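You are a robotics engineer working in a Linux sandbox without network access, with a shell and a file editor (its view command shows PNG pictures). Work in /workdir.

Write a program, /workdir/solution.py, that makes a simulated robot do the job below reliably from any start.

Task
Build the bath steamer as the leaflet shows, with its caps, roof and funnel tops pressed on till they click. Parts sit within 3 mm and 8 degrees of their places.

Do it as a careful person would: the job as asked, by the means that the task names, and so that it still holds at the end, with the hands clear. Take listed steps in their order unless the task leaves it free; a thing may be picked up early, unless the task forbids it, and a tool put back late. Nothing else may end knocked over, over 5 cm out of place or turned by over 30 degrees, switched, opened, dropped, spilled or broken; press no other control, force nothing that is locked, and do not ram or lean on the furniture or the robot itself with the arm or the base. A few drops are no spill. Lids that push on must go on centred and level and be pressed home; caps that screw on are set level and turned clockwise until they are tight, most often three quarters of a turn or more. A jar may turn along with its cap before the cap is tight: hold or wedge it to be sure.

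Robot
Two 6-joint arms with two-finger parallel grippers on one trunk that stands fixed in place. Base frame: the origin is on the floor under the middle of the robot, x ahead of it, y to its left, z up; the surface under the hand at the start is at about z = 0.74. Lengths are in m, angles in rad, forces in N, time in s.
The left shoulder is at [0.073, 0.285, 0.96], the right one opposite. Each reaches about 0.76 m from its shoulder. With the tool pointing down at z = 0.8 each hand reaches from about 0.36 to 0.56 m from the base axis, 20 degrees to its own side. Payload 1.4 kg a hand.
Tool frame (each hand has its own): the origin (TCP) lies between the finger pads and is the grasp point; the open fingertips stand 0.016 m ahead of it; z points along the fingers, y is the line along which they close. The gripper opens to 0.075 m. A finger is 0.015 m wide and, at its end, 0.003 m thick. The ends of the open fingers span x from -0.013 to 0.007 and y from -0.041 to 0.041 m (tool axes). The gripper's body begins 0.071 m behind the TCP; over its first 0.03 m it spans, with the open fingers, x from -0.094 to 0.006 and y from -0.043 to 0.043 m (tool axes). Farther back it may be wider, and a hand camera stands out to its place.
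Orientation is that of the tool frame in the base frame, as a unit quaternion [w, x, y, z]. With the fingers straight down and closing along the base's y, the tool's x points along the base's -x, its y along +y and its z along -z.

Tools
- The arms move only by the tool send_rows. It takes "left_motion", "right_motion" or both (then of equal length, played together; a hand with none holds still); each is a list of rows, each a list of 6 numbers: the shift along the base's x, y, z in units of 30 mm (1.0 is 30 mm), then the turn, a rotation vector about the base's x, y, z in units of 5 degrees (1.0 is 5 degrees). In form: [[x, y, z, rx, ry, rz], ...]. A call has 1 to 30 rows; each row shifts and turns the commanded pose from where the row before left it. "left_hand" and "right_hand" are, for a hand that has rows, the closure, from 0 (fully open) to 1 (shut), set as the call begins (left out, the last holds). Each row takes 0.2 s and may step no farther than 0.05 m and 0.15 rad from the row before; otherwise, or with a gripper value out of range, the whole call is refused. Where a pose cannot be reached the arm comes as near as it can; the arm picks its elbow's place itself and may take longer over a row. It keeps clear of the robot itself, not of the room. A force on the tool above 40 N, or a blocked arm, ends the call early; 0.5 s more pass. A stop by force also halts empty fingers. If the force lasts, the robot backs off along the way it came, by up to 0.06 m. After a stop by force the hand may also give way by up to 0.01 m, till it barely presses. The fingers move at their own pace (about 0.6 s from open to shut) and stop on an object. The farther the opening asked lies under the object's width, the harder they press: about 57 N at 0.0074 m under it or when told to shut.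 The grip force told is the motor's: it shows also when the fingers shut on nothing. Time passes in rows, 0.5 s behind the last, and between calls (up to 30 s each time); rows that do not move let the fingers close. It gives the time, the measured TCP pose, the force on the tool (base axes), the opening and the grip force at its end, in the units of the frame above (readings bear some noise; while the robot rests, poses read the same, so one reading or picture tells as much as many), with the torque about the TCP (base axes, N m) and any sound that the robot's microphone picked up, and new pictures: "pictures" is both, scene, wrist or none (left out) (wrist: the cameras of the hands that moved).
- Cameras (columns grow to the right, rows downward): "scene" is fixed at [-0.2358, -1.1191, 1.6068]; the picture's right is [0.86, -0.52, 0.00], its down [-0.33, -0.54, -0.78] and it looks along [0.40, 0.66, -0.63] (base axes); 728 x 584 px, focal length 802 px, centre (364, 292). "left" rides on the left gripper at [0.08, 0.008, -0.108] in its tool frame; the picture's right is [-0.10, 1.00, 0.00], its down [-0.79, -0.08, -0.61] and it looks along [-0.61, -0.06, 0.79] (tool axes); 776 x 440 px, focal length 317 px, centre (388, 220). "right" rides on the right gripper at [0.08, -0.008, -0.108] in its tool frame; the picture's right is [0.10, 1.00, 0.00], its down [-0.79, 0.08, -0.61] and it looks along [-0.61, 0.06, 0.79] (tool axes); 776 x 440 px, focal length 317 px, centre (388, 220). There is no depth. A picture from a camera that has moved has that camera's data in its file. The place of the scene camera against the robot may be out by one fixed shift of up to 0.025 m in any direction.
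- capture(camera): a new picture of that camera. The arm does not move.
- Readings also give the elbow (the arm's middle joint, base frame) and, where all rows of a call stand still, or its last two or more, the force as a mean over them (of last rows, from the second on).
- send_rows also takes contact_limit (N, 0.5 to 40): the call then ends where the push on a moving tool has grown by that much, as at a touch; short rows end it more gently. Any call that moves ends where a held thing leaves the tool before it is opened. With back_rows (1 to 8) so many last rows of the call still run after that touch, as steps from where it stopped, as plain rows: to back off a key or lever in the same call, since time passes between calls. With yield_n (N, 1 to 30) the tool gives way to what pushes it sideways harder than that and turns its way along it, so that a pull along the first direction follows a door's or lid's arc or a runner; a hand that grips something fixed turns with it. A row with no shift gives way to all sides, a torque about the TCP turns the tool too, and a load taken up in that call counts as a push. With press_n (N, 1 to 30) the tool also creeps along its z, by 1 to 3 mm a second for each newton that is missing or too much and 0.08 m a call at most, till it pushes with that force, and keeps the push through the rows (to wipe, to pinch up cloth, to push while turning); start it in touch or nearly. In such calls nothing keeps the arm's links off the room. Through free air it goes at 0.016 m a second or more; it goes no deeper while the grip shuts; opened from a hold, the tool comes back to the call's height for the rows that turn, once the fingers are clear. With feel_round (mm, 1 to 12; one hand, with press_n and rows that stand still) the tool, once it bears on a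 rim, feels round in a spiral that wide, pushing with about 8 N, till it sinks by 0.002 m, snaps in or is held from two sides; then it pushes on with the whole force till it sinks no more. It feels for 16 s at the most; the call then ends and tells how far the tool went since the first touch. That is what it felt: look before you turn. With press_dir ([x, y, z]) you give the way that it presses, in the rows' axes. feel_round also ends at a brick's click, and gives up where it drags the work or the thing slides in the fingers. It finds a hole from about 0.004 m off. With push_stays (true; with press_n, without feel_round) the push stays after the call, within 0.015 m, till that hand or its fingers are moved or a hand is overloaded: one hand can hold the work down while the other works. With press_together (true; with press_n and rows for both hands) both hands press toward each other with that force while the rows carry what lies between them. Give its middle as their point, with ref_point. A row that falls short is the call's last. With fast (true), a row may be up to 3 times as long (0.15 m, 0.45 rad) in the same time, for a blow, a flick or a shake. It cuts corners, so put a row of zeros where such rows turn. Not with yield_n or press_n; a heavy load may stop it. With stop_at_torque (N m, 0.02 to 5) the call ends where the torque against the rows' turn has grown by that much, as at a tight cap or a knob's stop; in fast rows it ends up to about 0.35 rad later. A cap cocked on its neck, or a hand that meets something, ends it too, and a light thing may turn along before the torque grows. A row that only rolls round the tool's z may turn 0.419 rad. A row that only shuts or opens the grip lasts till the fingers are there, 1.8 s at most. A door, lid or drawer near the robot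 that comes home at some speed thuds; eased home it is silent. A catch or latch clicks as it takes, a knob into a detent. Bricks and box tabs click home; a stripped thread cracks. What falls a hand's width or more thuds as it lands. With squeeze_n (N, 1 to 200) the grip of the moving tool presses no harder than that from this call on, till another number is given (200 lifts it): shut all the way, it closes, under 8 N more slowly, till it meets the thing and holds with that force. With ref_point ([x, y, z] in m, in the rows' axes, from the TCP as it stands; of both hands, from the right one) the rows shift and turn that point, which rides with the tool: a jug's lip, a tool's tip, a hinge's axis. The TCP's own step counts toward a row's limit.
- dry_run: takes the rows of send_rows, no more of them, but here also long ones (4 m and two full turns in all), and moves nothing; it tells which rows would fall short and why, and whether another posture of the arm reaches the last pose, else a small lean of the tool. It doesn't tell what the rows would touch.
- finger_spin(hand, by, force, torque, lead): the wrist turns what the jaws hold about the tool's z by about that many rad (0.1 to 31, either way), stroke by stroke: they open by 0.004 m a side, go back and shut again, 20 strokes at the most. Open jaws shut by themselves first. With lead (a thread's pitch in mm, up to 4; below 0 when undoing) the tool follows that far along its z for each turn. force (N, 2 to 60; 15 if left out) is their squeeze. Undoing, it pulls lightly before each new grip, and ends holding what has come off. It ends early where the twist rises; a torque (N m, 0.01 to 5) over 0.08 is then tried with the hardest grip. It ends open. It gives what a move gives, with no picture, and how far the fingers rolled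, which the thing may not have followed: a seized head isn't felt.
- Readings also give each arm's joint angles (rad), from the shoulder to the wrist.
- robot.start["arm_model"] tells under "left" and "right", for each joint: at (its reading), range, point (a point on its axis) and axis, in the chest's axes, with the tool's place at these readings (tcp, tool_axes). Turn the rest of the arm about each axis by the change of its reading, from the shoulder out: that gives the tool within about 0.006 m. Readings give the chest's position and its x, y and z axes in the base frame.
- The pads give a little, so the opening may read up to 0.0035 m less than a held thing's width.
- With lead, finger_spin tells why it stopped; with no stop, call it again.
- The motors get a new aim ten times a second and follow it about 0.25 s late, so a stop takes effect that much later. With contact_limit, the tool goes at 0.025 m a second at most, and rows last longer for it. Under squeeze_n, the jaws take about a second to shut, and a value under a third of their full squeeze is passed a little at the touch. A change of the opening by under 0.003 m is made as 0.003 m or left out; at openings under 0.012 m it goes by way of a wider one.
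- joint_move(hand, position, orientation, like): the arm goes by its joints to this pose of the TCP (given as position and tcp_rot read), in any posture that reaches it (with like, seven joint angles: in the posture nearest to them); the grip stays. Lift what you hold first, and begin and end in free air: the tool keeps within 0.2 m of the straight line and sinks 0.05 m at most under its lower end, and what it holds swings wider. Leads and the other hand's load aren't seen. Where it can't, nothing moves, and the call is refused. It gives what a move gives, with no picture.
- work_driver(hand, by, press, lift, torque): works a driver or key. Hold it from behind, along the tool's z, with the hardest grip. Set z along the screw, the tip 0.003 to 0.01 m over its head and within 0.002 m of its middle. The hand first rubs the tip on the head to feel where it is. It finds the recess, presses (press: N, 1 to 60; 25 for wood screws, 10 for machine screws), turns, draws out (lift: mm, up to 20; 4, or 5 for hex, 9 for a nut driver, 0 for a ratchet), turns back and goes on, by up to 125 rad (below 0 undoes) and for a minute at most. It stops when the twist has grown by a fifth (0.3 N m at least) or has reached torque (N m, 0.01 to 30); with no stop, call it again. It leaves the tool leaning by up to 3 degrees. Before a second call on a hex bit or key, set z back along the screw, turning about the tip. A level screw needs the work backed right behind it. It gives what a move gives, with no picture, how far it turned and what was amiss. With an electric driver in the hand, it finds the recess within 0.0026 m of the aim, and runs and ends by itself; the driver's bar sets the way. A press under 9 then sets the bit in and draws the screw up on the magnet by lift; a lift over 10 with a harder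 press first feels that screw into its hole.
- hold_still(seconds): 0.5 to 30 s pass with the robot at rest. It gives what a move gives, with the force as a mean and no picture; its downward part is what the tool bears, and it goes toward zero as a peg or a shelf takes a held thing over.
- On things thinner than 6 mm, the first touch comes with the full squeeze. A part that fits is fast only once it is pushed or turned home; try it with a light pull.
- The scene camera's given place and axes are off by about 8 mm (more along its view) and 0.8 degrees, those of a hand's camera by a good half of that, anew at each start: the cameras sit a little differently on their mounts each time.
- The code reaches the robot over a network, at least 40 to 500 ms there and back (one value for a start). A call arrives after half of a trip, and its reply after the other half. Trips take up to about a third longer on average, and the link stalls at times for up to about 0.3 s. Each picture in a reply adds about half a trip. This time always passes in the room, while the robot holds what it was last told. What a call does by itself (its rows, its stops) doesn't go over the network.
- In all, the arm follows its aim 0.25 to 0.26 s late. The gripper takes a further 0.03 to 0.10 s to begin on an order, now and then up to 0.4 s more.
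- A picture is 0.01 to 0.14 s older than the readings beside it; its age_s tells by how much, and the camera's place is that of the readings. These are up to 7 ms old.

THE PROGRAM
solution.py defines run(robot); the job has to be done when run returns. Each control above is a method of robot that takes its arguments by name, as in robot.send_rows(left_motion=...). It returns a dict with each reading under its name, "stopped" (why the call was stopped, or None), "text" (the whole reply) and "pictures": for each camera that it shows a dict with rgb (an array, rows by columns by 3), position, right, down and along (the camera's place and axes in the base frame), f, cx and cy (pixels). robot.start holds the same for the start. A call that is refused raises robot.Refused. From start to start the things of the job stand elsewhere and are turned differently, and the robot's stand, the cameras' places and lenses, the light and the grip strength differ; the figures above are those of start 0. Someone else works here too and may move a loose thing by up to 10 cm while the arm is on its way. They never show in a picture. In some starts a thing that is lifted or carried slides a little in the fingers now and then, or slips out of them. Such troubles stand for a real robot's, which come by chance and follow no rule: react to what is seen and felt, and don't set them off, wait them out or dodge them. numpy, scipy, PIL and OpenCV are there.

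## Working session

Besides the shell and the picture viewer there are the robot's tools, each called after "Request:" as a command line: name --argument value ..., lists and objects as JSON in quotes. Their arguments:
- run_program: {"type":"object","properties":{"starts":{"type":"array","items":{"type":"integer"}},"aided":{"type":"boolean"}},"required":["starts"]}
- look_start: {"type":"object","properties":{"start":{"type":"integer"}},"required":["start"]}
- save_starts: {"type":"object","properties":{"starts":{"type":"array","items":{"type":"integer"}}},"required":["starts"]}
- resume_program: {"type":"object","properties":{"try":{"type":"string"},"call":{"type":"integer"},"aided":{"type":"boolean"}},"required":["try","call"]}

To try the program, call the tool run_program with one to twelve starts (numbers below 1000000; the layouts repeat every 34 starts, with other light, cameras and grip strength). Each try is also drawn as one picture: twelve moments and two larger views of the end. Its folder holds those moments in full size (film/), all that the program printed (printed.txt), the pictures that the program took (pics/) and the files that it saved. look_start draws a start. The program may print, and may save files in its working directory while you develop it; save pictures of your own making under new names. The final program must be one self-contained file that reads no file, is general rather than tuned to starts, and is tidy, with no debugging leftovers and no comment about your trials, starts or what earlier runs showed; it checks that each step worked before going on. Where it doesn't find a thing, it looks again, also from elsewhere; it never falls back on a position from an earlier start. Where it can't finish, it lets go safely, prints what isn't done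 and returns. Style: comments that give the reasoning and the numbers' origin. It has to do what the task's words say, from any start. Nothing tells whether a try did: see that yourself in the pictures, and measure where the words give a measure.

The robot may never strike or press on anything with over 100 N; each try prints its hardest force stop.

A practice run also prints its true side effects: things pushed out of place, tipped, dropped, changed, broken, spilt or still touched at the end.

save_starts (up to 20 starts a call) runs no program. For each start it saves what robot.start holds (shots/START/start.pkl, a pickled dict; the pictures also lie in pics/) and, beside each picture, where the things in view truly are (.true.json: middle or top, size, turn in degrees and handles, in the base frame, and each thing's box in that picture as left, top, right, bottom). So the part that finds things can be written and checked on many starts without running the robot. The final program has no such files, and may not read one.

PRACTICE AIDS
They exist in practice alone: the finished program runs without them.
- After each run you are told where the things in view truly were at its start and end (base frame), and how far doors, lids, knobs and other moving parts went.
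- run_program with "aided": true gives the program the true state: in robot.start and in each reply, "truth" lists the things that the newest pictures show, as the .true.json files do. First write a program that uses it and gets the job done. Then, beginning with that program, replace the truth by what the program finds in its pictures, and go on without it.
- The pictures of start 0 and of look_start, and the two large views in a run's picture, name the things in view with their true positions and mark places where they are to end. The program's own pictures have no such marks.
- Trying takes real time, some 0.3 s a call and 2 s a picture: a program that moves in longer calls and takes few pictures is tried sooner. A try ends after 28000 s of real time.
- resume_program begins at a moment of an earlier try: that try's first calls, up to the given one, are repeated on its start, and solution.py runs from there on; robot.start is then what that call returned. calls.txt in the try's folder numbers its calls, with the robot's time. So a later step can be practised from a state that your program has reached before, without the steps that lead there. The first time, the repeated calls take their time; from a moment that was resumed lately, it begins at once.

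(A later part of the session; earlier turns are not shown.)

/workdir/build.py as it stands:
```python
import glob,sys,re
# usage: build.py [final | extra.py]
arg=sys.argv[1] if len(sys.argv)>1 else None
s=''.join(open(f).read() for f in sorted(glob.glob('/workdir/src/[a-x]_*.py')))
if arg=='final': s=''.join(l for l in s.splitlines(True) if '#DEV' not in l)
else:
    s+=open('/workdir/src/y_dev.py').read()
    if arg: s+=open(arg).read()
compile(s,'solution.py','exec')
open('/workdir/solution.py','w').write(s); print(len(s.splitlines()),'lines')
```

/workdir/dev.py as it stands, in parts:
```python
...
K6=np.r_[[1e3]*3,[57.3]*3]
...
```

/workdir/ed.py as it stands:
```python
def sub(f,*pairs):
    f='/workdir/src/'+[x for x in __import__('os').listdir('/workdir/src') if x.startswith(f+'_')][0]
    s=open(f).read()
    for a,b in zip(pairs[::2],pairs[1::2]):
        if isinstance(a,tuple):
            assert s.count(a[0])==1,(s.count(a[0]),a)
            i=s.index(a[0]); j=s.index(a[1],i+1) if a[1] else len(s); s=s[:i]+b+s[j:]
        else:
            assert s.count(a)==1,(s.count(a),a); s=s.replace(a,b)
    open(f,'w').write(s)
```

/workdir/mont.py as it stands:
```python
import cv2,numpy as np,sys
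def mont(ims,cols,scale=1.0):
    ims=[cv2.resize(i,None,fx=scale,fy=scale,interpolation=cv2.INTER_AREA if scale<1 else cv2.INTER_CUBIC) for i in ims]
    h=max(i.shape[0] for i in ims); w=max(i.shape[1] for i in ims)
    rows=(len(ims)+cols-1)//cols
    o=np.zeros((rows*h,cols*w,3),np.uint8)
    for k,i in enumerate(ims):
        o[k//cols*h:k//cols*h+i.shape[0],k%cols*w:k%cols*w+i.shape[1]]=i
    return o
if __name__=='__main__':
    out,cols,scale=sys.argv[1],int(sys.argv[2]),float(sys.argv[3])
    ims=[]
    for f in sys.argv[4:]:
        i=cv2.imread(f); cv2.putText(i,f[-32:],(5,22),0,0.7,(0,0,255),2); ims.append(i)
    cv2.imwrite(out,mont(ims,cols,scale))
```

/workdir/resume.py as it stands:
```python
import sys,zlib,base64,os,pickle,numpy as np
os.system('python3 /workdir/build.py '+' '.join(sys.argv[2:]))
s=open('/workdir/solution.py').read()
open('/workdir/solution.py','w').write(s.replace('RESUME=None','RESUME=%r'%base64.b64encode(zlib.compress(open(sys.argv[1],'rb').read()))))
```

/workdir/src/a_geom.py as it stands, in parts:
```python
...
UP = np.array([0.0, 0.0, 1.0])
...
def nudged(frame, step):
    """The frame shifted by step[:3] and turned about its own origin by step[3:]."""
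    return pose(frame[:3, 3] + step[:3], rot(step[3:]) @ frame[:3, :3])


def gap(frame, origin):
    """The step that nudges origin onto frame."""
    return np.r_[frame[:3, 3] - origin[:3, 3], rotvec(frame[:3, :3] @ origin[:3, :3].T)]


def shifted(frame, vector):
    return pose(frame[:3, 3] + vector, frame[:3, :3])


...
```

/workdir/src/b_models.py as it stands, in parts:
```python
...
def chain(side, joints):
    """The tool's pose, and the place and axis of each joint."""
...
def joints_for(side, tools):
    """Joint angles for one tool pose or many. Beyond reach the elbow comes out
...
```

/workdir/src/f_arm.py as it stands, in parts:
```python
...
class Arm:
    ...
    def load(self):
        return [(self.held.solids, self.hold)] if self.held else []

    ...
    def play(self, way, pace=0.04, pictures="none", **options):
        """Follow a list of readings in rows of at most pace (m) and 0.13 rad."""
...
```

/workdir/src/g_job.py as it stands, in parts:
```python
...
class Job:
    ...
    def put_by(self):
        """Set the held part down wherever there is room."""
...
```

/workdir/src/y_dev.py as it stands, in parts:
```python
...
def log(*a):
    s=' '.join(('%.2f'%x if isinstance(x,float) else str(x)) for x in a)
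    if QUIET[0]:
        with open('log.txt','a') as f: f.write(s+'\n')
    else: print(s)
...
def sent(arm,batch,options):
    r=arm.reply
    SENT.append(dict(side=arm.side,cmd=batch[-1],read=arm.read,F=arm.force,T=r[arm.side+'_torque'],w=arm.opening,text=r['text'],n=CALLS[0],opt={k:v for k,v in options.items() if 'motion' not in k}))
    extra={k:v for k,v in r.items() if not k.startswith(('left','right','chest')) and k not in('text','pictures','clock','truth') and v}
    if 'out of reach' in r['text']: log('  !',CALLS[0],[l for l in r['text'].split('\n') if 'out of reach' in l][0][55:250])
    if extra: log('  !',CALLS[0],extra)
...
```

View /workdir/runs/013_start2/film.png

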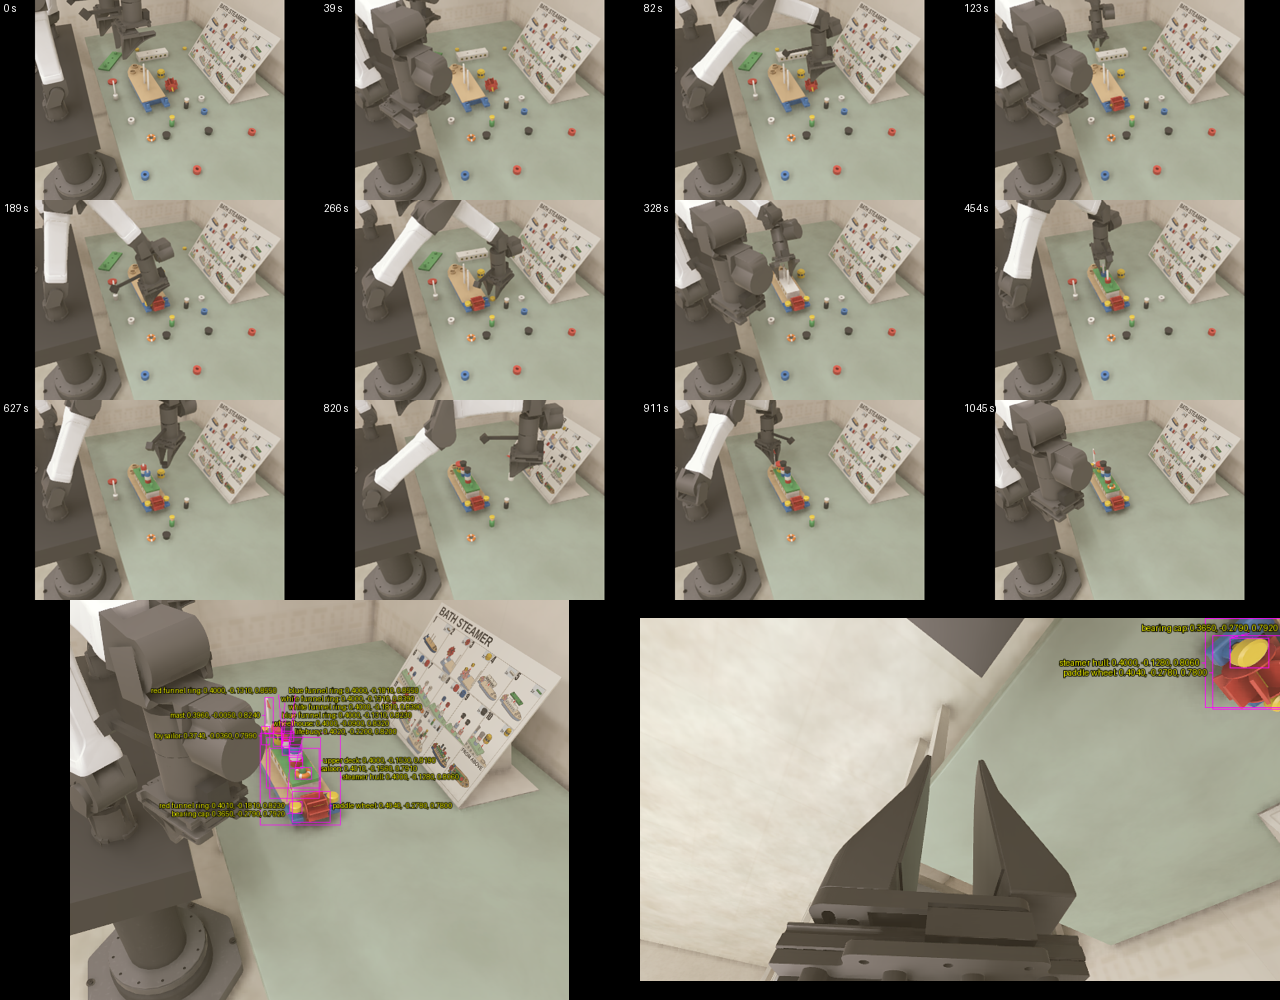

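```bash
cd /workdir && python3 - <<'E'
from ed import sub
sub('y',"not in('text','pictures','clock','truth')","not in('text','pictures','clock','truth','stops so far') and not k.startswith('stopped')")
E
cat > lg.sh <<'E'
for d in "$@"; do echo "== $d"; sed -n '/^missing/,$p' $d/log.txt > /tmp/l.txt; [ -s /tmp/l.txt ] || cp $d/log.txt /tmp/l.txt; grep -v -E "^  (h|p|at|width|hold|sits|look) |deck votes|snap|stops so far|^shifted" /tmp/l.txt | awk '/ True call /{last=$0; next} {if(last) print last; last=""; print}' | cut -c1-170 | head -${N:-40}; done
E
cat > sn.py <<'E'
from dev import *
np.set_printoptions(precision=1)
S=pickle.load(open(sys.argv[1]+'/sent.pkl','rb'))
for a in sys.argv[2:]:
  a,b=map(int,a.split('-'))
  for s in S:
    if a<=s['n']<=b:
        print(s['n'],s['side'][0],'at',s['read'][:3,3]*1e3,'off',gap(s['read'],s['cmd'])*K6,'F',s['F'],'w%.1f'%(s['w']*1e3),' '.join(l[:130] for l in s['text'].split('\n') if not l.startswith(('left_','left j','right_','right j','chest','stops so','pict','clock')))[:150])
E
python3 sn.py runs/013_start3 75-84 97-102 117-119 152-158; grep -v "stops so" runs/013_start3/log.txt | sed -n '/True call 67/,/True call 103/p' | cut -c1-120
```

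```text
75 l at [557.4 192.5 783.1] off [-1.6 -1.2 -3.5 -0.2  0.2 -0.1] F [-0.1 -0.4 -1. ] w21.8 
76 l at [600.9 178.7 933.3] off [143.3 262.   41.1 -12.6  -6.   67.9] F [-0.9  0.3 -2.7] w21.8 left hand out of reach, approached as far as the arm can: row 6 (row 6: joint 4 at its end (1 is at the shoulder); short by 0.007 
77 l at [604.7 177.8 935.5] off [ 3.5 -0.8 -6.5 -0.4 -1.  -0. ] F [ 1.4  0.4 -2.9] w21.8 
78 l at [371.8 362.2 781.9] off [-46.9  14.   -9.8  11.1  -0.1   1. ] F [ 1.  -0.2 -0.9] w21.8 
79 l at [374.8 365.1 772.9] off [-45.2  14.9  -7.8  11.1  -0.6   1.2] F [-5.4 -2.1 11.7] w21.8 
80 l at [378.8 362.5 769.7] off [-53.2  21.2  -9.3  13.1   1.6   1.4] F [-11.5  -3.   26.2] w21.8 
81 l at [379.2 361.9 769. ] off [-52.8  23.7  -7.   14.3   1.7   1.4] F [-12.7  -3.   31.6] w21.8 
82 l at [379.2 363.6 770.2] off [-52.8  25.3  -3.8  15.1   1.8   1.7] F [-6.9 -3.9 21.3] w21.8 stopped in row 1 (left hand): the force on the tool passed its limit at 41 N (the readings are from after the stop); the commanded
83 l at [377.4 363.4 799.2] off [-1.9  0.1 -6.2 -0.4  0.4 -0.1] F [ 1.   0.5 -0.9] w21.8 
84 l at [451.6  39.  948.8] off [ 81.3  63.6  75.6 -16.7  -8.6 -44.3] F [ 2.  -1.1 -0.7] w21.8 left hand out of reach, approached as far as the arm can: row 22 (row 22: joint 4, 6 at its end (1 is at the shoulder); short by 0
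97 l at [404.6 360.2 787.6] off [-18.1  12.8   0.2   2.3   3.9   2.4] F [0.5 0.3 0.5] w36.7 
98 l at [404.4 358.7 778.8] off [-18.3  12.6   0.3   2.3   4.    2.1] F [-1.2  0.4  0.3] w36.7 
99 l at [407.4 356.4 770.6] off [-27.   17.6   6.7   4.3   6.4   1.7] F [-2.7 -1.2 18.1] w36.4 
100 l at [407.2 356.  769.4] off [-27.5  21.8  10.5   5.8   6.7   1.6] F [-4.3 -2.6 25.7] w36.0 
101 l at [405.5 356.1 765.9] off [-29.2  21.9  11.4   6.1   7.2   1.4] F [-3.5 -4.1 30.1] w36.0 
102 l at [405.2 356.  765.4] off [-29.5  21.8  12.4   6.2   7.5   1.5] F [-4.1 -3.9 30.8] w36.0 
117 l at [405.1 356.9 771.9] off [-28.   23.1   7.9   7.8   5.3   1.8] F [-6.8 -3.1 30.2] w35.7 
118 l at [404.5 357.1 770. ] off [-28.6  23.3   9.4   7.9   5.5   1.9] F [-9.  -5.4 34.8] w35.7 
119 l at [405.7 358.9 776.2] off [-27.4  25.1  18.    9.1   5.2   1.9] F [-3.6 -3.7 16.8] w36.4 stopped in row 1 (left hand): the force on the tool passed its limit at 44 N (the readings are from after the stop); the commanded
152 l at [621.9  77.6 779.8] off [-2.4 -1.2 -9.3 -0.   1.5  0.1] F [ 0.3 -0.4 -0.3] w65.6 
153 l at [623.3  77.7 783.7] off [-2.6 -1.  -8.6 -0.1  1.2  0.2] F [-0.7 -0.3 -0.8] w65.6 
154 l at [626.7  76.6 788.9] off [ 0.  -2.  -4.3 -0.4  0.5  0.2] F [-5.6  2.6  1. ] w65.6 
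155 l at [626.6  75.9 821.1] off [-0.1 -2.6 -3.5 -0.4  0.5  0.2] F [-4.7  2.   0.4] w65.6 
156 l at [611.5  74.  810.9] off [-1.8 -2.2 -6.   0.   1.  -0.1] F [ 2.7 -0.4 -0.5] w65.6 
157 l at [549.6  92.  843.4] off [-31.6  14.4  34.6   4.7  11.7   0.1] F [-0.7  1.  -0.8] w65.6 stopped in row 10 (left hand): the force on the tool passed its limit at 40 N (the readings are from after the stop); the commande
158 l at [552.   90.3 856.8] off [ 2.3 -1.7  4.8 -0.5 -1.4  0. ] F [-3.1  2.   0. ] w65.6 
cap left 1.45 True call 67 [28, 28]
  at [ 0.9 -0.1  0.4 -0.4  0.1 -0.1] [-0.5 -0.5  0.3]
  width 21.80 22.60 [ 2.9 -0.9  3.1]
poor route -100.00
  ! 76 n: row 6 (row 6: joint 4 at its end (1 is at the shoulder); short by 0.007 m and 0.0 rad)
TROUBLE 76 the left arm stopped: out of reach
  hold 0.81 [-0.2  0.1  0.5 -0.   0.2  0. ]
  hold 0.77 [-0.   0.   0.2 -0.   0.1  0. ]
deck votes 185.60
  look 78 saloon:0.40
TROUBLE 82 the left arm stopped: stopped in row 1 (left hand): the force on the tool passed its limit at 41 N (the readi
  hold 0.85 [-0.4 -0.2 -0.2  0.1 -0.2 -0.1]
deck votes 213.22
  look 83 saloon:0.37
poor route -100.00
  ! 84 n: row 22 (row 22: joint 4, 6 at its end (1 is at the shoulder); short by 0.018 m and 0.122 rad)
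TROUBLE 84 the left arm stopped: out of reach
  hold 0.92 [ 0.1 -0.  -0.1  0.2 -0.2 -0.1]
deck votes 211.03
  hold 0.87 [ 0.2 -0.   0.   0.1 -0.1 -0.1]
deck votes 210.56
  look 86 saloon:0.42
deck votes 242.98
  look 95 saloon:0.38
  sits [ -4.1   3.8   0.1  -0.   -0.  -11. ] 0
cap left 1.51 True call 95 [28, 28]
TROUBLE 102 the left hand doesn't get to its aim
cap left 1.51 True call 103 [28, 28]
```

```bash
cd /workdir && ls runs/013_start3/film; grep -E "^(78|97|102|157) " runs/013_start3/calls.txt; python3 mont.py v/m.png 3 0.42 runs/013_start3/l00{78,86,97}.jpg runs/013_start3/l01{49,56,58}.jpg
```

```text
00_0s.png
01_39s.png
02_96s.png
03_150s.png
04_213s.png
05_315s.png
06_485s.png
07_668s.png
08_867s.png
09_1018s.png
10_1195s.png
11_1375s.png
78 195.1 s send_rows
97 232.9 s send_rows
102 238.6 s send_rows
157 337.3 s send_rows
```

View /workdir/v/m.png

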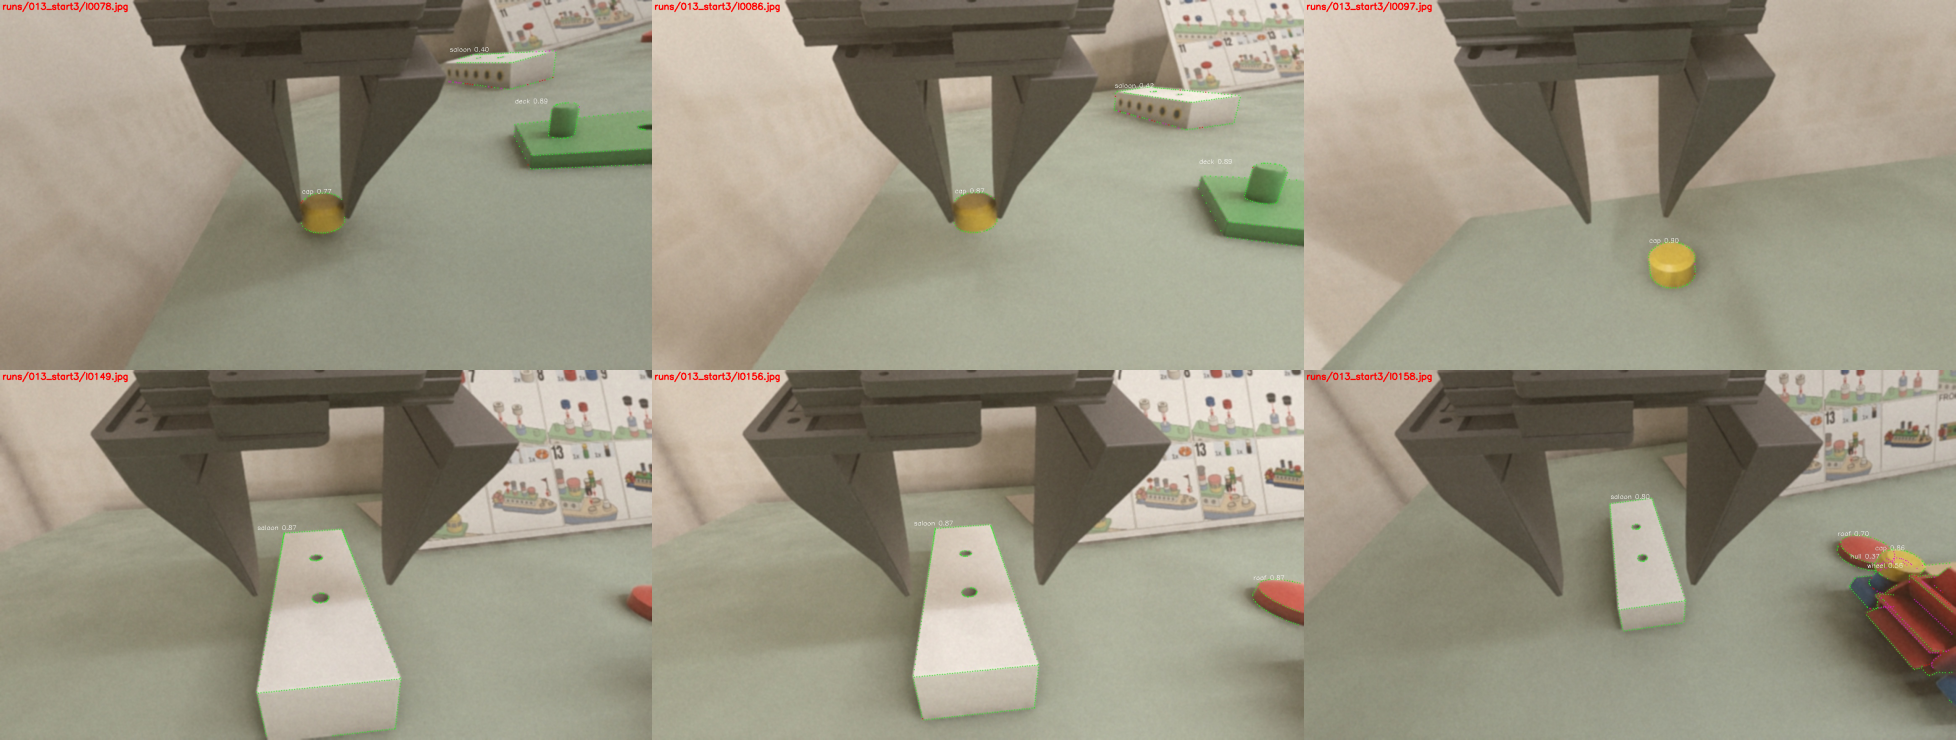

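View /workdir/runs/013_start3/film.png

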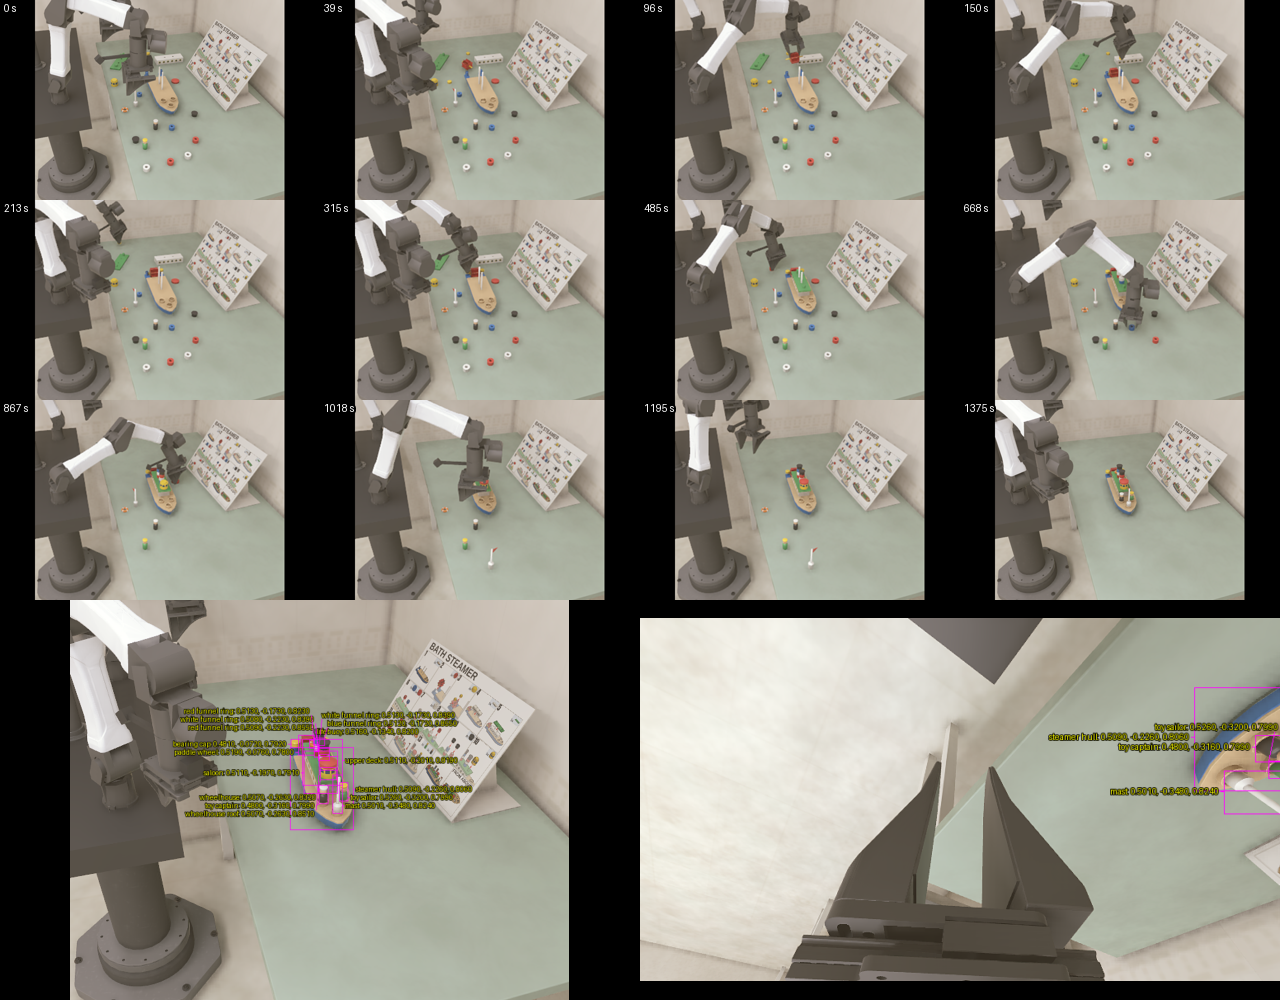

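```bash
cd /workdir && python3 - <<'E'
from dev import *
np.set_printoptions(precision=2)
S=pickle.load(open('runs/013_start3/sent.pkl','rb'))
for s in S:
    if s['n'] in (75,76,77,78,79,83,84,85,86,87,92,94,95,96,97,103,104,105,120,121,122,156,157):
        L=s['text'].split('\n')
        print(s['n'],L[0],[l for l in L if l.startswith('left_joint')][0][19:],joints_for('left',s['cmd']),(gap(s['read'],s['cmd'])*K6).round(0))
print([s['text'] for s in S if s['n']==76][0][-420:])
E
```

```text
75 clock: 187.4 [0.291, 1.038, 0.0, 1.054, 0.993, 2.063, 1.662] [0.29 1.04 1.04 1.   2.07 1.66] [-2. -1. -3. -0.  0. -0.]
76 clock: 189.6 [0.293, 1.012, 0.0, 0.536, 1.335, 2.063, 1.662] [0.83 0.94 0.83 0.99 1.97 0.93] [143. 262.  41. -13.  -6.  68.]
77 clock: 190.8 [0.293, 1.016, 0.0, 0.525, 1.325, 2.063, 1.662] [0.29 1.06 0.4  1.42 2.06 1.66] [ 4. -1. -6. -0. -1. -0.]
78 clock: 195.1 [-0.099, 0.244, 0.0, 2.581, -0.29, 1.712, -0.175] [-0.14  0.33  2.35 -0.12  1.52 -0.12] [-47.  14. -10.  11.  -0.   1.]
79 clock: 196.9 [-0.108, 0.293, 0.0, 2.587, -0.356, 1.709, -0.182] [-0.15  0.37  2.36 -0.17  1.52 -0.12] [-45.  15.  -8.  11.  -1.   1.]
83 clock: 201.7 [-0.058, 0.208, 0.0, 2.51, -0.148, 1.799, -0.166] [-0.05  0.19  2.5  -0.13  1.81 -0.16] [-2.  0. -6. -0.  0. -0.]
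84 clock: 207.6 [0.539, 0.723, 0.0, 0.953, 1.445, 1.669, 2.051] [0.82 1.05 0.68 1.8  1.6  3.1 ] [ 81.  64.  76. -17.  -9. -44.]
85 clock: 208.6 [0.539, 0.723, 0.0, 0.956, 1.445, 1.67, 2.053] [0.54 0.72 0.96 1.44 1.67 2.05] [-1.  1. -1.  0.  0.  0.]
86 clock: 213.1 [-0.141, 0.281, 0.0, 2.463, -0.223, 1.607, -0.119] [-0.14  0.34  2.35 -0.12  1.53 -0.12] [-19.  10.  -1.   4.  -2.   3.]
87 clock: 214.8 [-0.147, 0.323, 0.0, 2.473, -0.276, 1.604, -0.126] [-0.14  0.37  2.36 -0.16  1.53 -0.12] [-18.  12.  -1.   4.  -2.   3.]
92 clock: 220.1 [-0.099, 0.394, 0.0, 2.438, -0.312, 1.639, -0.099] [-0.1   0.45  2.32 -0.2   1.55 -0.09] [-18.  13.   3.   5.  -2.   2.]
94 clock: 222.4 [-0.101, 0.391, 0.0, 2.436, -0.309, 1.641, -0.101] [-0.1   0.44  2.32 -0.19  1.55 -0.09] [-17.  14.   2.   5.  -2.   2.]
95 clock: 223.8 [-0.103, 0.307, 0.0, 2.419, -0.201, 1.63, -0.098] [-0.1   0.35  2.3  -0.08  1.55 -0.09] [-19.  13.  -5.   4.  -2.   2.]
96 clock: 230.7 [-0.028, 0.349, 0.0, 1.923, 0.841, 2.11, 1.569] [-0.01  0.35  1.92  0.77  2.08  1.55] [-20.  11.  -2.   2.   4.   2.]
97 clock: 232.9 [-0.031, 0.504, 0.0, 2.018, 0.586, 2.121, 1.571] [-0.01  0.5   2.02  0.51  2.08  1.55] [-18.  13.   0.   2.   4.   2.]
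103 clock: 240.0 [0.009, 0.56, 0.0, 1.955, 0.63, 2.124, 1.613] [0.02 0.54 1.95 0.55 2.08 1.59] [-20.  13.  -4.   2.   5.   2.]
104 clock: 247.7 [-0.255, 0.079, 0.0, 2.309, 0.227, 1.276, -0.707] [-0.22  0.18  2.16  0.35  1.25 -0.7 ] [-18.  11.  -1.   2.  -4.   2.]
105 clock: 248.7 [-0.255, 0.079, 0.0, 2.309, 0.227, 1.276, -0.707] [-0.22  0.18  2.16  0.35  1.25 -0.7 ] [-18.  11.  -1.   2.  -4.   2.]
120 clock: 274.9 [0.012, 0.431, 0.0, 2.178, 0.271, 2.161, 0.981] [0.01 0.41 2.17 0.29 2.17 0.98] [-2. -1. -8. -1.  0.  0.]
121 clock: 279.6 [-0.058, 0.182, 0.0, 2.182, 0.29, 1.85, 0.572] [-0.06  0.16  2.19  0.29  1.86  0.56] [ 0. -2. -6. -1.  1.  0.]
122 clock: 281.7 [-0.068, 0.368, 0.0, 2.302, -0.021, 1.843, 0.564] [-0.07  0.35  2.3  -0.01  1.86  0.56] [-2. -2. -7. -1.  1. -0.]
156 clock: 333.1 [0.41, 1.187, 0.0, 0.691, 0.763, 1.745, 0.382] [0.41 1.16 0.73 0.74 1.75 0.38] [-2. -2. -6.  0.  1. -0.]
157 clock: 337.3 [0.419, 1.192, 0.0, 0.503, 1.215, 1.728, 0.4] [0.42 1.06 0.94 0.69 1.74 0.4 ] [-32.  14.  35.   5.  12.   0.]
tcp_rot: [0.014, 0.489, 0.872, -0.017]
right_force: [1.2, -1.6, 0.0]
right_torque: [-0.01, -0.03, 0.02]
right_grip_width: 0.0279
right_gripper_force: 0.1
right_joint angles: [-1.028, -0.162, 0.0, 2.0, 1.265, 1.587, -0.005]
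right_elbow: [0.0479, -0.2808, 1.2211]
left joints allow a turn about the tool's z of: [0.0, -0.349]
chest position: [0.0, 0.0, 0.96]
chest axes: [[1.0, 0.0, 0.0], [0.0, 1.0, 0.0], [0.0, 0.0, 1.0]]
```

```bash
cd /workdir && python3 - <<'E'
from dev import *
np.set_printoptions(precision=2)
for st in (3,2,0):
  S=pickle.load(open(f'runs/013_start{st}/sent.pkl','rb'))
  for i,s in enumerate(S):
    for l in s['text'].split('\n'):
        if 'out of reach' in l: print(st,s['n'],l[58:],(gap(s['read'],s['cmd'])*K6).round(0),'next',[(gap(t['read'],t['cmd'])*K6).round(0) for t in S[i+2:i+4]])
print(pickle.load(open(f'runs/013_start3/sent.pkl','rb'))[75]['text'][:700])
E
```

```text
3 76 row 6 (row 6: joint 4 at its end (1 is at the shoulder); short by 0.007 m and 0.0 rad) [143. 262.  41. -13.  -6.  68.] next [array([-47.,  14., -10.,  11.,  -0.,   1.]), array([-45.,  15.,  -8.,  11.,  -1.,   1.])]
3 84 row 22 (row 22: joint 4, 6 at its end (1 is at the shoulder); short by 0.018 m and 0.122 rad) [ 81.  64.  76. -17.  -9. -44.] next [array([-19.,  10.,  -1.,   4.,  -2.,   3.]), array([-18.,  12.,  -1.,   4.,  -2.,   3.])]
3 225  row 6 (row 6: joint 4 at its end (1 is at the shoulder); short by 0.017 m and 0.0 rad) [-111. -401.  -14.   -0.   -1.  -98.] next [array([  79., -533.,   97.,   -1.,   -3.,  -21.]), array([-2.,  1., -8.,  0.,  0.,  0.])]
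3 226  row 1 (row 1: joint 4 at its end (1 is at the shoulder); short by 0.006 m and 0.0 rad) [ 3. -2. -4. -1. -1.  0.] next [array([-2.,  1., -8.,  0.,  0.,  0.]), array([-4.,  1.,  1., -0., -0., -0.])]
3 227  row 8 (row 8: joint 4 at its end (1 is at the shoulder); short by 0.012 m and 0.017 rad) [  79. -533.   97.   -1.   -3.  -21.] next [array([-4.,  1.,  1., -0., -0., -0.]), array([-2.,  1., -0., -0., -0., -0.])]
3 228  row 1 (row 1: joint 4 at its end (1 is at the shoulder); short by 0.005 m and 0.0 rad) [-2.  1. -8.  0.  0.  0.] next [array([-2.,  1., -0., -0., -0., -0.]), array([-2.,  1.,  1., -0., -0., -0.])]
3 574  row 6 (row 6: joint 4 at its end (1 is at the shoulder); short by 0.011 m and 0.035 rad) [ 26.  47. 106.   0.  -0.  11.] next [array([-5.,  4., -2., -1.,  0., -1.]), array([-6.,  1.,  1., -1.,  0., -1.])]
3 575  row 1 (row 1: joint 4 at its end (1 is at the shoulder); short by 0.005 m and 0.0 rad) [-1.  0. -7. -0.  0. -0.] next [array([-6.,  1.,  1., -1.,  0., -1.]), array([-5.,  1.,  3., -1.,  0., -1.])]
2 59  row 5 (row 5: joint 4 at its end (1 is at the shoulder); short by 0.009 m and 0.035 rad) [ 109. -298.  126.   -7.    3.  -68.] next [array([-2., -1.,  0., -1.,  0.,  0.]), array([-2., -1., -0., -1.,  0.,  0.])]
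2 350  row 25 (row 25: joint 4 at its end (1 is at the shoulder); short by 0.002 m and 0.105 rad) [ -4.  -3.  -3.  -6.  -3. -36.] next [array([-2., -1.,  2., -1., -0.,  0.]), array([-1., -1.,  3., -0., -0.,  0.])]
2 351  row 3 (row 3: joint 4 at its end (1 is at the shoulder); short by 0.003 m and 0.122 rad) [ -8. -12.  -0.  -8.  -3. -45.] next [array([-1., -1.,  3., -0., -0.,  0.]), array([-2., -1.,  2., -1., -0.,  0.])]
2 429  row 9 (row 9: joint 4 at its end (1 is at the shoulder); short by 0.012 m and 0.052 rad) [-90.  47. 104.   4.   1.  30.] next [array([-1.,  1.,  0.,  0.,  0., -0.]), array([ 0., -0.,  1., -0., -0., -0.])]
0 395  row 20 (row 20: joint 4 at its end (1 is at the shoulder); short by 0.012 m and 0.052 rad) [29. 61. 70. -2. -2. 21.] next [array([-14.,  12.,  -3.,  -4.,   0.,  -1.]), array([-13.,  11.,  -1.,  -4.,  -0.,  -1.])]
clock: 189.6
left_position: [0.6009, 0.1787, 0.9333]
left_tcp_rot: [0.27, -0.633, 0.725, 0.032]
left_force: [-0.9, 0.3, -2.7]
left_torque: [-0.17, -0.62, 0.02]
left_grip_width: 0.0218
left_gripper_force: 49.9
left_joint angles: [0.293, 1.012, 0.0, 0.536, 1.335, 2.063, 1.662]
left_elbow: [0.293, 0.2301, 1.1001]
left hand out of reach, approached as far as the arm can: row 6 (row 6: joint 4 at its end (1 is at the shoulder); short by 0.007 m and 0.0 rad)
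right_position: [0.1583, -0.4686, 0.9721]
right_tcp_rot: [0.014, 0.489, 0.872, -0.017]
right_force: [1.2, -1.6, 0.0]
right_torque: [-0.01, -0.03, 0.02]
right_grip_width: 0.0279
right_gripper_force: 0.1
right_joint angles: [-1.028, -0.162, 0.0,
```

```bash
cd /workdir && ls runs/013_start3/c00* | tr '\n' ' '; cat > x1.py <<'E'
def _build(job):
    arm=job.arm; orig=arm.send
    def send(commands,opening=None,**o):
        np.set_printoptions(precision=2)
        print('start',joints_for('left',arm.command),arm.reply['left_joint angles'])
        for i in range(0,len(commands),3):
            c=commands[i:i+3]
            orig(c)
            print(joints_for('left',c[-1]),(c[-1][:3,3]*1e3).round(),(gap(arm.read,c[-1])*K6).round(1))
        raise SystemExit
    arm.send=send
    job.put_by()
Job.build=_build
E
python3 resume.py runs/013_start3/c0077.pkl x1.py
```

```text
runs/013_start3/c0019.pkl runs/013_start3/c0039.pkl runs/013_start3/c0043.pkl runs/013_start3/c0044.pkl runs/013_start3/c0067.pkl runs/013_start3/c0077.pkl runs/013_start3/c0083.pkl runs/013_start3/c0085.pkl runs/013_start3/c0095.pkl 1778 lines
```

Request:
resume_program --try "013_start3" --call 77

```text
start 3: the program ran to its end; ended at 199 s after 5 calls; force stops 0; side effects: ut boat bearing1 is still touched; picture: runs/014_start3/film.png
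truly, at the start (base frame, m): steamer hull middle [0.512, -0.226, 0.806], turned -91.0 degrees; paddle wheel middle [0.508, 0.043, 0.766], turned -158.0 degrees; saloon middle [0.651, 0.09, 0.755], turned 179.0 degrees; upper deck middle [0.374, 0.149, 0.753], turned -120.0 degrees; wheelhouse middle [0.306, -0.075, 0.757], turned -37.0 degrees; lifebuoy middle [0.316, -0.291, 0.745], turned -64.0 degrees; red funnel ring middle [0.548, -0.557, 0.748], turned -85.0 degrees; blue funnel ring middle [0.481, -0.462, 0.748], turned -18.0 degrees; white funnel ring middle [0.488, -0.624, 0.748], turned -141.0 degrees; white funnel ring middle [0.325, -0.638, 0.748], turned -68.0 degrees; blue funnel ring middle [0.406, -0.198, 0.748], turned -56.0 degrees; red funnel ring middle [0.417, -0.635, 0.748], turned 174.0 degrees; toy captain middle [0.416, -0.443, 0.763], turned 21.0 degrees; toy sailor middle [0.346, -0.537, 0.763], turned -169.0 degrees; mast middle [0.368, -0.262, 0.788], turned -77.0 degrees; bearing cap middle [0.383, -0.074, 0.746], turned 180.0 degrees
truly, at the end (base frame, m): steamer hull middle [0.509, -0.225, 0.806], turned -92.0 degrees; paddle wheel middle [0.515, -0.074, 0.78], turned -92.0 degrees; saloon middle [0.651, 0.09, 0.755], turned 179.0 degrees; upper deck middle [0.374, 0.149, 0.753], turned -120.0 degrees; wheelhouse middle [0.306, -0.075, 0.757], turned -37.0 degrees; lifebuoy middle [0.316, -0.291, 0.745], turned -64.0 degrees; red funnel ring middle [0.548, -0.557, 0.748], turned -85.0 degrees; blue funnel ring middle [0.481, -0.462, 0.748], turned -18.0 degrees; white funnel ring middle [0.488, -0.624, 0.748], turned -141.0 degrees; white funnel ring middle [0.325, -0.638, 0.748], turned -68.0 degrees; blue funnel ring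 middle [0.406, -0.198, 0.748], turned -56.0 degrees; red funnel ring middle [0.417, -0.635, 0.748], turned 174.0 degrees; toy captain middle [0.416, -0.443, 0.763], turned 21.0 degrees; toy sailor middle [0.346, -0.537, 0.763], turned -169.0 degrees; mast middle [0.368, -0.262, 0.788], turned -77.0 degrees; bearing cap middle [0.553, -0.075, 0.792], turned -118.0 degrees
start [0.29 1.06 0.4  1.42 2.06 1.66] [0.293, 1.016, 0.0, 0.525, 1.325, 2.063, 1.662]
[0.2  0.87 0.91 1.02 1.95 1.28] [597. 214. 903.] [-47.9  15.  -13.    6.4  10.5  -0.3]
[0.11 0.72 1.3  0.71 1.83 0.9 ] [570. 255. 869.] [-43.7  15.5  -9.3   8.7   7.5  -0.2]
[0.01 0.58 1.7  0.4  1.71 0.52] [525. 296. 836.] [-44.1  13.7 -11.5  10.4   5.1   0.2]
[-0.08  0.43  2.09  0.09  1.6   0.14] [465. 331. 807.] [-43.8  10.2 -10.9  11.4   2.    0.6]
[-0.14  0.33  2.35 -0.12  1.52 -0.12] [419. 348. 792.] [-45.   13.1 -13.7  11.3  -0.1   1.2]
limit
```

```bash
cd /workdir && cat > x1.py <<'E'
def _build(job):
    arm=job.arm; orig=arm.send
    def send(commands,opening=None,**o):
        np.set_printoptions(precision=2)
        print('start',joints_for('left',arm.command),arm.reply['left_joint angles'],(arm.command[:3,3]*1e3).round())
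        for c in [arm.command]+[nudged(arm.command,gap(commands[0],arm.command)*k) for k in (.25,.5,.75)]+commands[:3]:
            orig([c])
            print(joints_for('left',c),joints_for('left',arm.read),(c[:3,3]*1e3).round(),(gap(arm.read,c)*K6).round(1),arm.reply['clock'])
        raise SystemExit
    arm.send=send
    job.put_by()
Job.build=_build
E
python3 resume.py runs/013_start3/c0077.pkl x1.py
```

```text
1777 lines
```

Request:
resume_program --try "013_start3" --call 77

```text
start 3: the program ran to its end; ended at 198 s after 7 calls; force stops 0; side effects: ut boat bearing1 is still touched; picture: runs/015_start3/film.png
truly, at the start (base frame, m): steamer hull middle [0.512, -0.226, 0.806], turned -91.0 degrees; paddle wheel middle [0.508, 0.043, 0.766], turned -158.0 degrees; saloon middle [0.651, 0.09, 0.755], turned 179.0 degrees; upper deck middle [0.374, 0.149, 0.753], turned -120.0 degrees; wheelhouse middle [0.306, -0.075, 0.757], turned -37.0 degrees; lifebuoy middle [0.316, -0.291, 0.745], turned -64.0 degrees; red funnel ring middle [0.548, -0.557, 0.748], turned -85.0 degrees; blue funnel ring middle [0.481, -0.462, 0.748], turned -18.0 degrees; white funnel ring middle [0.488, -0.624, 0.748], turned -141.0 degrees; white funnel ring middle [0.325, -0.638, 0.748], turned -68.0 degrees; blue funnel ring middle [0.406, -0.198, 0.748], turned -56.0 degrees; red funnel ring middle [0.417, -0.635, 0.748], turned 174.0 degrees; toy captain middle [0.416, -0.443, 0.763], turned 21.0 degrees; toy sailor middle [0.346, -0.537, 0.763], turned -169.0 degrees; mast middle [0.368, -0.262, 0.788], turned -77.0 degrees; bearing cap middle [0.383, -0.074, 0.746], turned 180.0 degrees
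truly, at the end (base frame, m): steamer hull middle [0.509, -0.225, 0.806], turned -92.0 degrees; paddle wheel middle [0.515, -0.074, 0.78], turned -92.0 degrees; saloon middle [0.651, 0.09, 0.755], turned 179.0 degrees; upper deck middle [0.374, 0.149, 0.753], turned -120.0 degrees; wheelhouse middle [0.306, -0.075, 0.757], turned -37.0 degrees; lifebuoy middle [0.316, -0.291, 0.745], turned -64.0 degrees; red funnel ring middle [0.548, -0.557, 0.748], turned -85.0 degrees; blue funnel ring middle [0.481, -0.462, 0.748], turned -18.0 degrees; white funnel ring middle [0.488, -0.624, 0.748], turned -141.0 degrees; white funnel ring middle [0.325, -0.638, 0.748], turned -68.0 degrees; blue funnel ring middle [0.406, -0.198, 0.748], turned -56.0 degrees; red funnel ring middle [0.417, -0.635, 0.748], turned 174.0 degrees; toy captain middle [0.416, -0.443, 0.763], turned 21.0 degrees; toy sailor middle [0.346, -0.537, 0.763], turned -169.0 degrees; mast middle [0.368, -0.262, 0.788], turned -77.0 degrees; bearing cap middle [0.553, -0.075, 0.792], turned -118.0 degrees
start [0.29 1.06 0.4  1.42 2.06 1.66] [0.293, 1.016, 0.0, 0.525, 1.325, 2.063, 1.662] [601. 179. 942.]
[0.29 1.06 0.4  1.42 2.06 1.66] [0.29 1.01 0.53 1.33 2.06 1.66] [601. 179. 942.] [ 2.7 -0.8 -4.2 -0.3 -1.1 -0. ] 192.2
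[0.29 1.03 0.49 1.36 2.05 1.63] [0.28 1.01 0.53 1.33 2.06 1.63] [602. 181. 938.] [ 0.4  1.2 -3.3  0.3 -0.2  0.2] 193.3
[0.28 1.   0.55 1.31 2.04 1.6 ] [0.28 1.   0.57 1.34 2.06 1.6 ] [603. 184. 933.] [-9.2  3.2 -6.7  1.6  2.3 -0. ] 194.3
[0.27 0.98 0.6  1.27 2.03 1.57] [0.27 0.99 0.62 1.35 2.05 1.56] [604. 186. 929.] [-22.    7.3  -8.7   2.4   5.4  -0.1] 195.2
[0.26 0.97 0.65 1.23 2.02 1.54] [0.27 0.98 0.65 1.36 2.05 1.54] [604. 189. 925.] [-31.8   9.9 -10.7   3.4   7.8   0. ] 196.3
[0.23 0.92 0.78 1.13 1.98 1.41] [0.24 0.92 0.8  1.3  2.03 1.41] [602. 201. 914.] [-44.3  13.3 -11.4   5.1  10.1  -0. ] 197.4
[0.2  0.87 0.91 1.02 1.95 1.28] [0.22 0.85 0.96 1.17 2.02 1.28] [597. 214. 903.] [-45.6  13.8 -11.1   6.4   9.5  -0.1] 198.3
limit
```

```bash
cd /workdir && cat > x1.py <<'E'
def _run(robot):
    job=Job(robot); np.set_printoptions(precision=2)
    for side,L in (('right',((1.57,0),(1.57,1.66),(1.85,1.66),(2.06,1.66),(2.06,0),(2.35,1.66),(2.6,1.66),(1.3,-1.66),(1.08,-1.66),(.8,-1.66),(.55,-1.66))),):
        arm=job.arms[side]; q0=joints_for(side,arm.command)
        for j5,j6 in L:
            out=[]
            for j4 in (1.1,1.35,1.52):
                q=np.array([-.3,.1,1.5,j4,j5,j6])
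                try: arm.play([chain(side,j)[0] for j in np.linspace(q0,q,3+int(abs(q-q0).max()/.12))[1:]]+[chain(side,q)[0]])
                except Trouble as t: out.append(str(t)[:80])
                q0=q; out.append(str(joints_for(side,arm.read)[3:]))
            print(j5,j6,*out,arm.force,arm.reply[side+'_torque'])
E
python3 build.py x1.py
```

```text
1777 lines
```

Request:
run_program --starts '[3]' --aided true

```text
start 3: the program ran to its end; ended at 72 s after 33 calls; force stops 0; side effects: none; picture: runs/016_start3/film.png
truly, at the start (base frame, m): steamer hull middle [0.512, -0.226, 0.806], turned -91.0 degrees; paddle wheel middle [0.508, 0.043, 0.766], turned -158.0 degrees; saloon middle [0.651, 0.09, 0.755], turned 179.0 degrees; upper deck middle [0.374, 0.149, 0.753], turned -120.0 degrees; wheelhouse middle [0.306, -0.075, 0.757], turned -37.0 degrees; lifebuoy middle [0.316, -0.291, 0.745], turned -64.0 degrees; red funnel ring middle [0.548, -0.557, 0.748], turned -85.0 degrees; blue funnel ring middle [0.481, -0.462, 0.748], turned -18.0 degrees; white funnel ring middle [0.488, -0.624, 0.748], turned -141.0 degrees; white funnel ring middle [0.325, -0.638, 0.748], turned -68.0 degrees; blue funnel ring middle [0.406, -0.198, 0.748], turned -56.0 degrees; red funnel ring middle [0.417, -0.635, 0.748], turned 174.0 degrees; toy captain middle [0.416, -0.443, 0.763], turned 21.0 degrees; toy sailor middle [0.346, -0.537, 0.763], turned -169.0 degrees; mast middle [0.368, -0.262, 0.788], turned -77.0 degrees; bearing cap middle [0.383, -0.074, 0.746], turned 180.0 degrees
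truly, at the end (base frame, m): steamer hull middle [0.512, -0.226, 0.806], turned -91.0 degrees; paddle wheel middle [0.508, 0.043, 0.766], turned -158.0 degrees; saloon middle [0.651, 0.09, 0.755], turned 179.0 degrees; upper deck middle [0.374, 0.149, 0.753], turned -120.0 degrees; wheelhouse middle [0.306, -0.075, 0.757], turned -37.0 degrees; lifebuoy middle [0.316, -0.291, 0.745], turned -64.0 degrees; red funnel ring middle [0.548, -0.557, 0.748], turned -85.0 degrees; blue funnel ring middle [0.481, -0.462, 0.748], turned -18.0 degrees; white funnel ring middle [0.488, -0.624, 0.748], turned -141.0 degrees; white funnel ring middle [0.325, -0.638, 0.748], turned -68.0 degrees; blue funnel ring middle [0.406, -0.198, 0.748], turned -56.0 degrees; red funnel ring middle [0.417, -0.635, 0.748], turned 174.0 degrees; toy captain middle [0.416, -0.443, 0.763], turned 21.0 degrees; toy sailor middle [0.346, -0.537, 0.763], turned -169.0 degrees; mast middle [0.368, -0.262, 0.788], turned -77.0 degrees; bearing cap middle [0.383, -0.074, 0.746], turned 180.0 degrees
1.57 0 [ 1.1   1.57 -0.  ] [ 1.35  1.57 -0.  ] [1.51 1.57 0.  ] [ 0.2 -0.3  0.4] [-0.02, 0.0, -0.02]
1.57 1.66 [1.1  1.57 1.66] [1.34 1.57 1.66] [1.52 1.57 1.66] [-0.2  1.4 -1.7] [0.0, 0.01, -0.01]
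1.85 1.66 [1.11 1.84 1.66] [1.34 1.85 1.66] [1.51 1.85 1.66] [ 1.4 -0.4  0.5] [-0.03, -0.01, 0.01]
2.06 1.66 [1.09 2.05 1.65] [1.34 2.06 1.66] [1.51 2.06 1.66] [ 0.6 -0.6  1.4] [-0.01, -0.02, -0.02]
2.06 0 [1.1  2.06 0.01] [1.36 2.06 0.  ] [1.53 2.06 0.  ] [-0.6 -0.2  0.4] [-0.01, 0.02, 0.02]
2.35 1.66 [1.1  2.34 1.65] [1.33 2.34 1.65] [1.52 2.35 1.66] [ 1.8 -0.3  0.1] [0.03, 0.02, 0.01]
2.6 1.66 [1.1  2.59 1.66] [1.33 2.6  1.65] [1.52 2.59 1.66] [ 1.7 -0.1  0.9] [-0.02, 0.02, 0.05]
1.3 -1.66 [ 1.1   1.3  -1.66] [ 1.35  1.3  -1.66] [ 1.52  1.3  -1.65] [1.  0.3 1.6] [0.0, -0.01, -0.01]
1.08 -1.66 [ 1.11  1.09 -1.66] [ 1.35  1.08 -1.66] [ 1.51  1.08 -1.66] [ 1.  -1.5  0. ] [0.0, -0.01, 0.01]
0.8 -1.66 [ 1.1   0.81 -1.66] [ 1.34  0.81 -1.65] [ 1.51  0.81 -1.65] [ 0.2  0.1 -0.5] [0.0, -0.03, 0.01]
0.55 -1.66 [ 1.1   0.56 -1.66] [ 1.34  0.56 -1.65] [ 1.51  0.55 -1.65] [-1.5  1.4 -1.4] [0.0, 0.02, 0.01]
```

```bash
cd /workdir && cat > x1.py <<'E'
def _run(robot):
    job=Job(robot); np.set_printoptions(precision=2); arm=job.arms['left']; c=arm.command
    for h in (.04,.08,.1,.11,.12,.13,.14,.15,.16,.13,.1,.07):
        t=shifted(c,UP*h)
        try: arm.send([t],pictures='scene' if h==.16 else 'none')
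        except Trouble as e: print(e)
        arm.command=t
        print(h,joints_for('left',t)[1:4],joints_for('left',arm.read)[1:4],(gap(arm.read,t)*K6).round(),arm.force,arm.reply['left_torque'],[l[58:] for l in arm.reply['text'].split('\n') if 'reach' in l])
E
python3 build.py x1.py
```

```text
1773 lines
```

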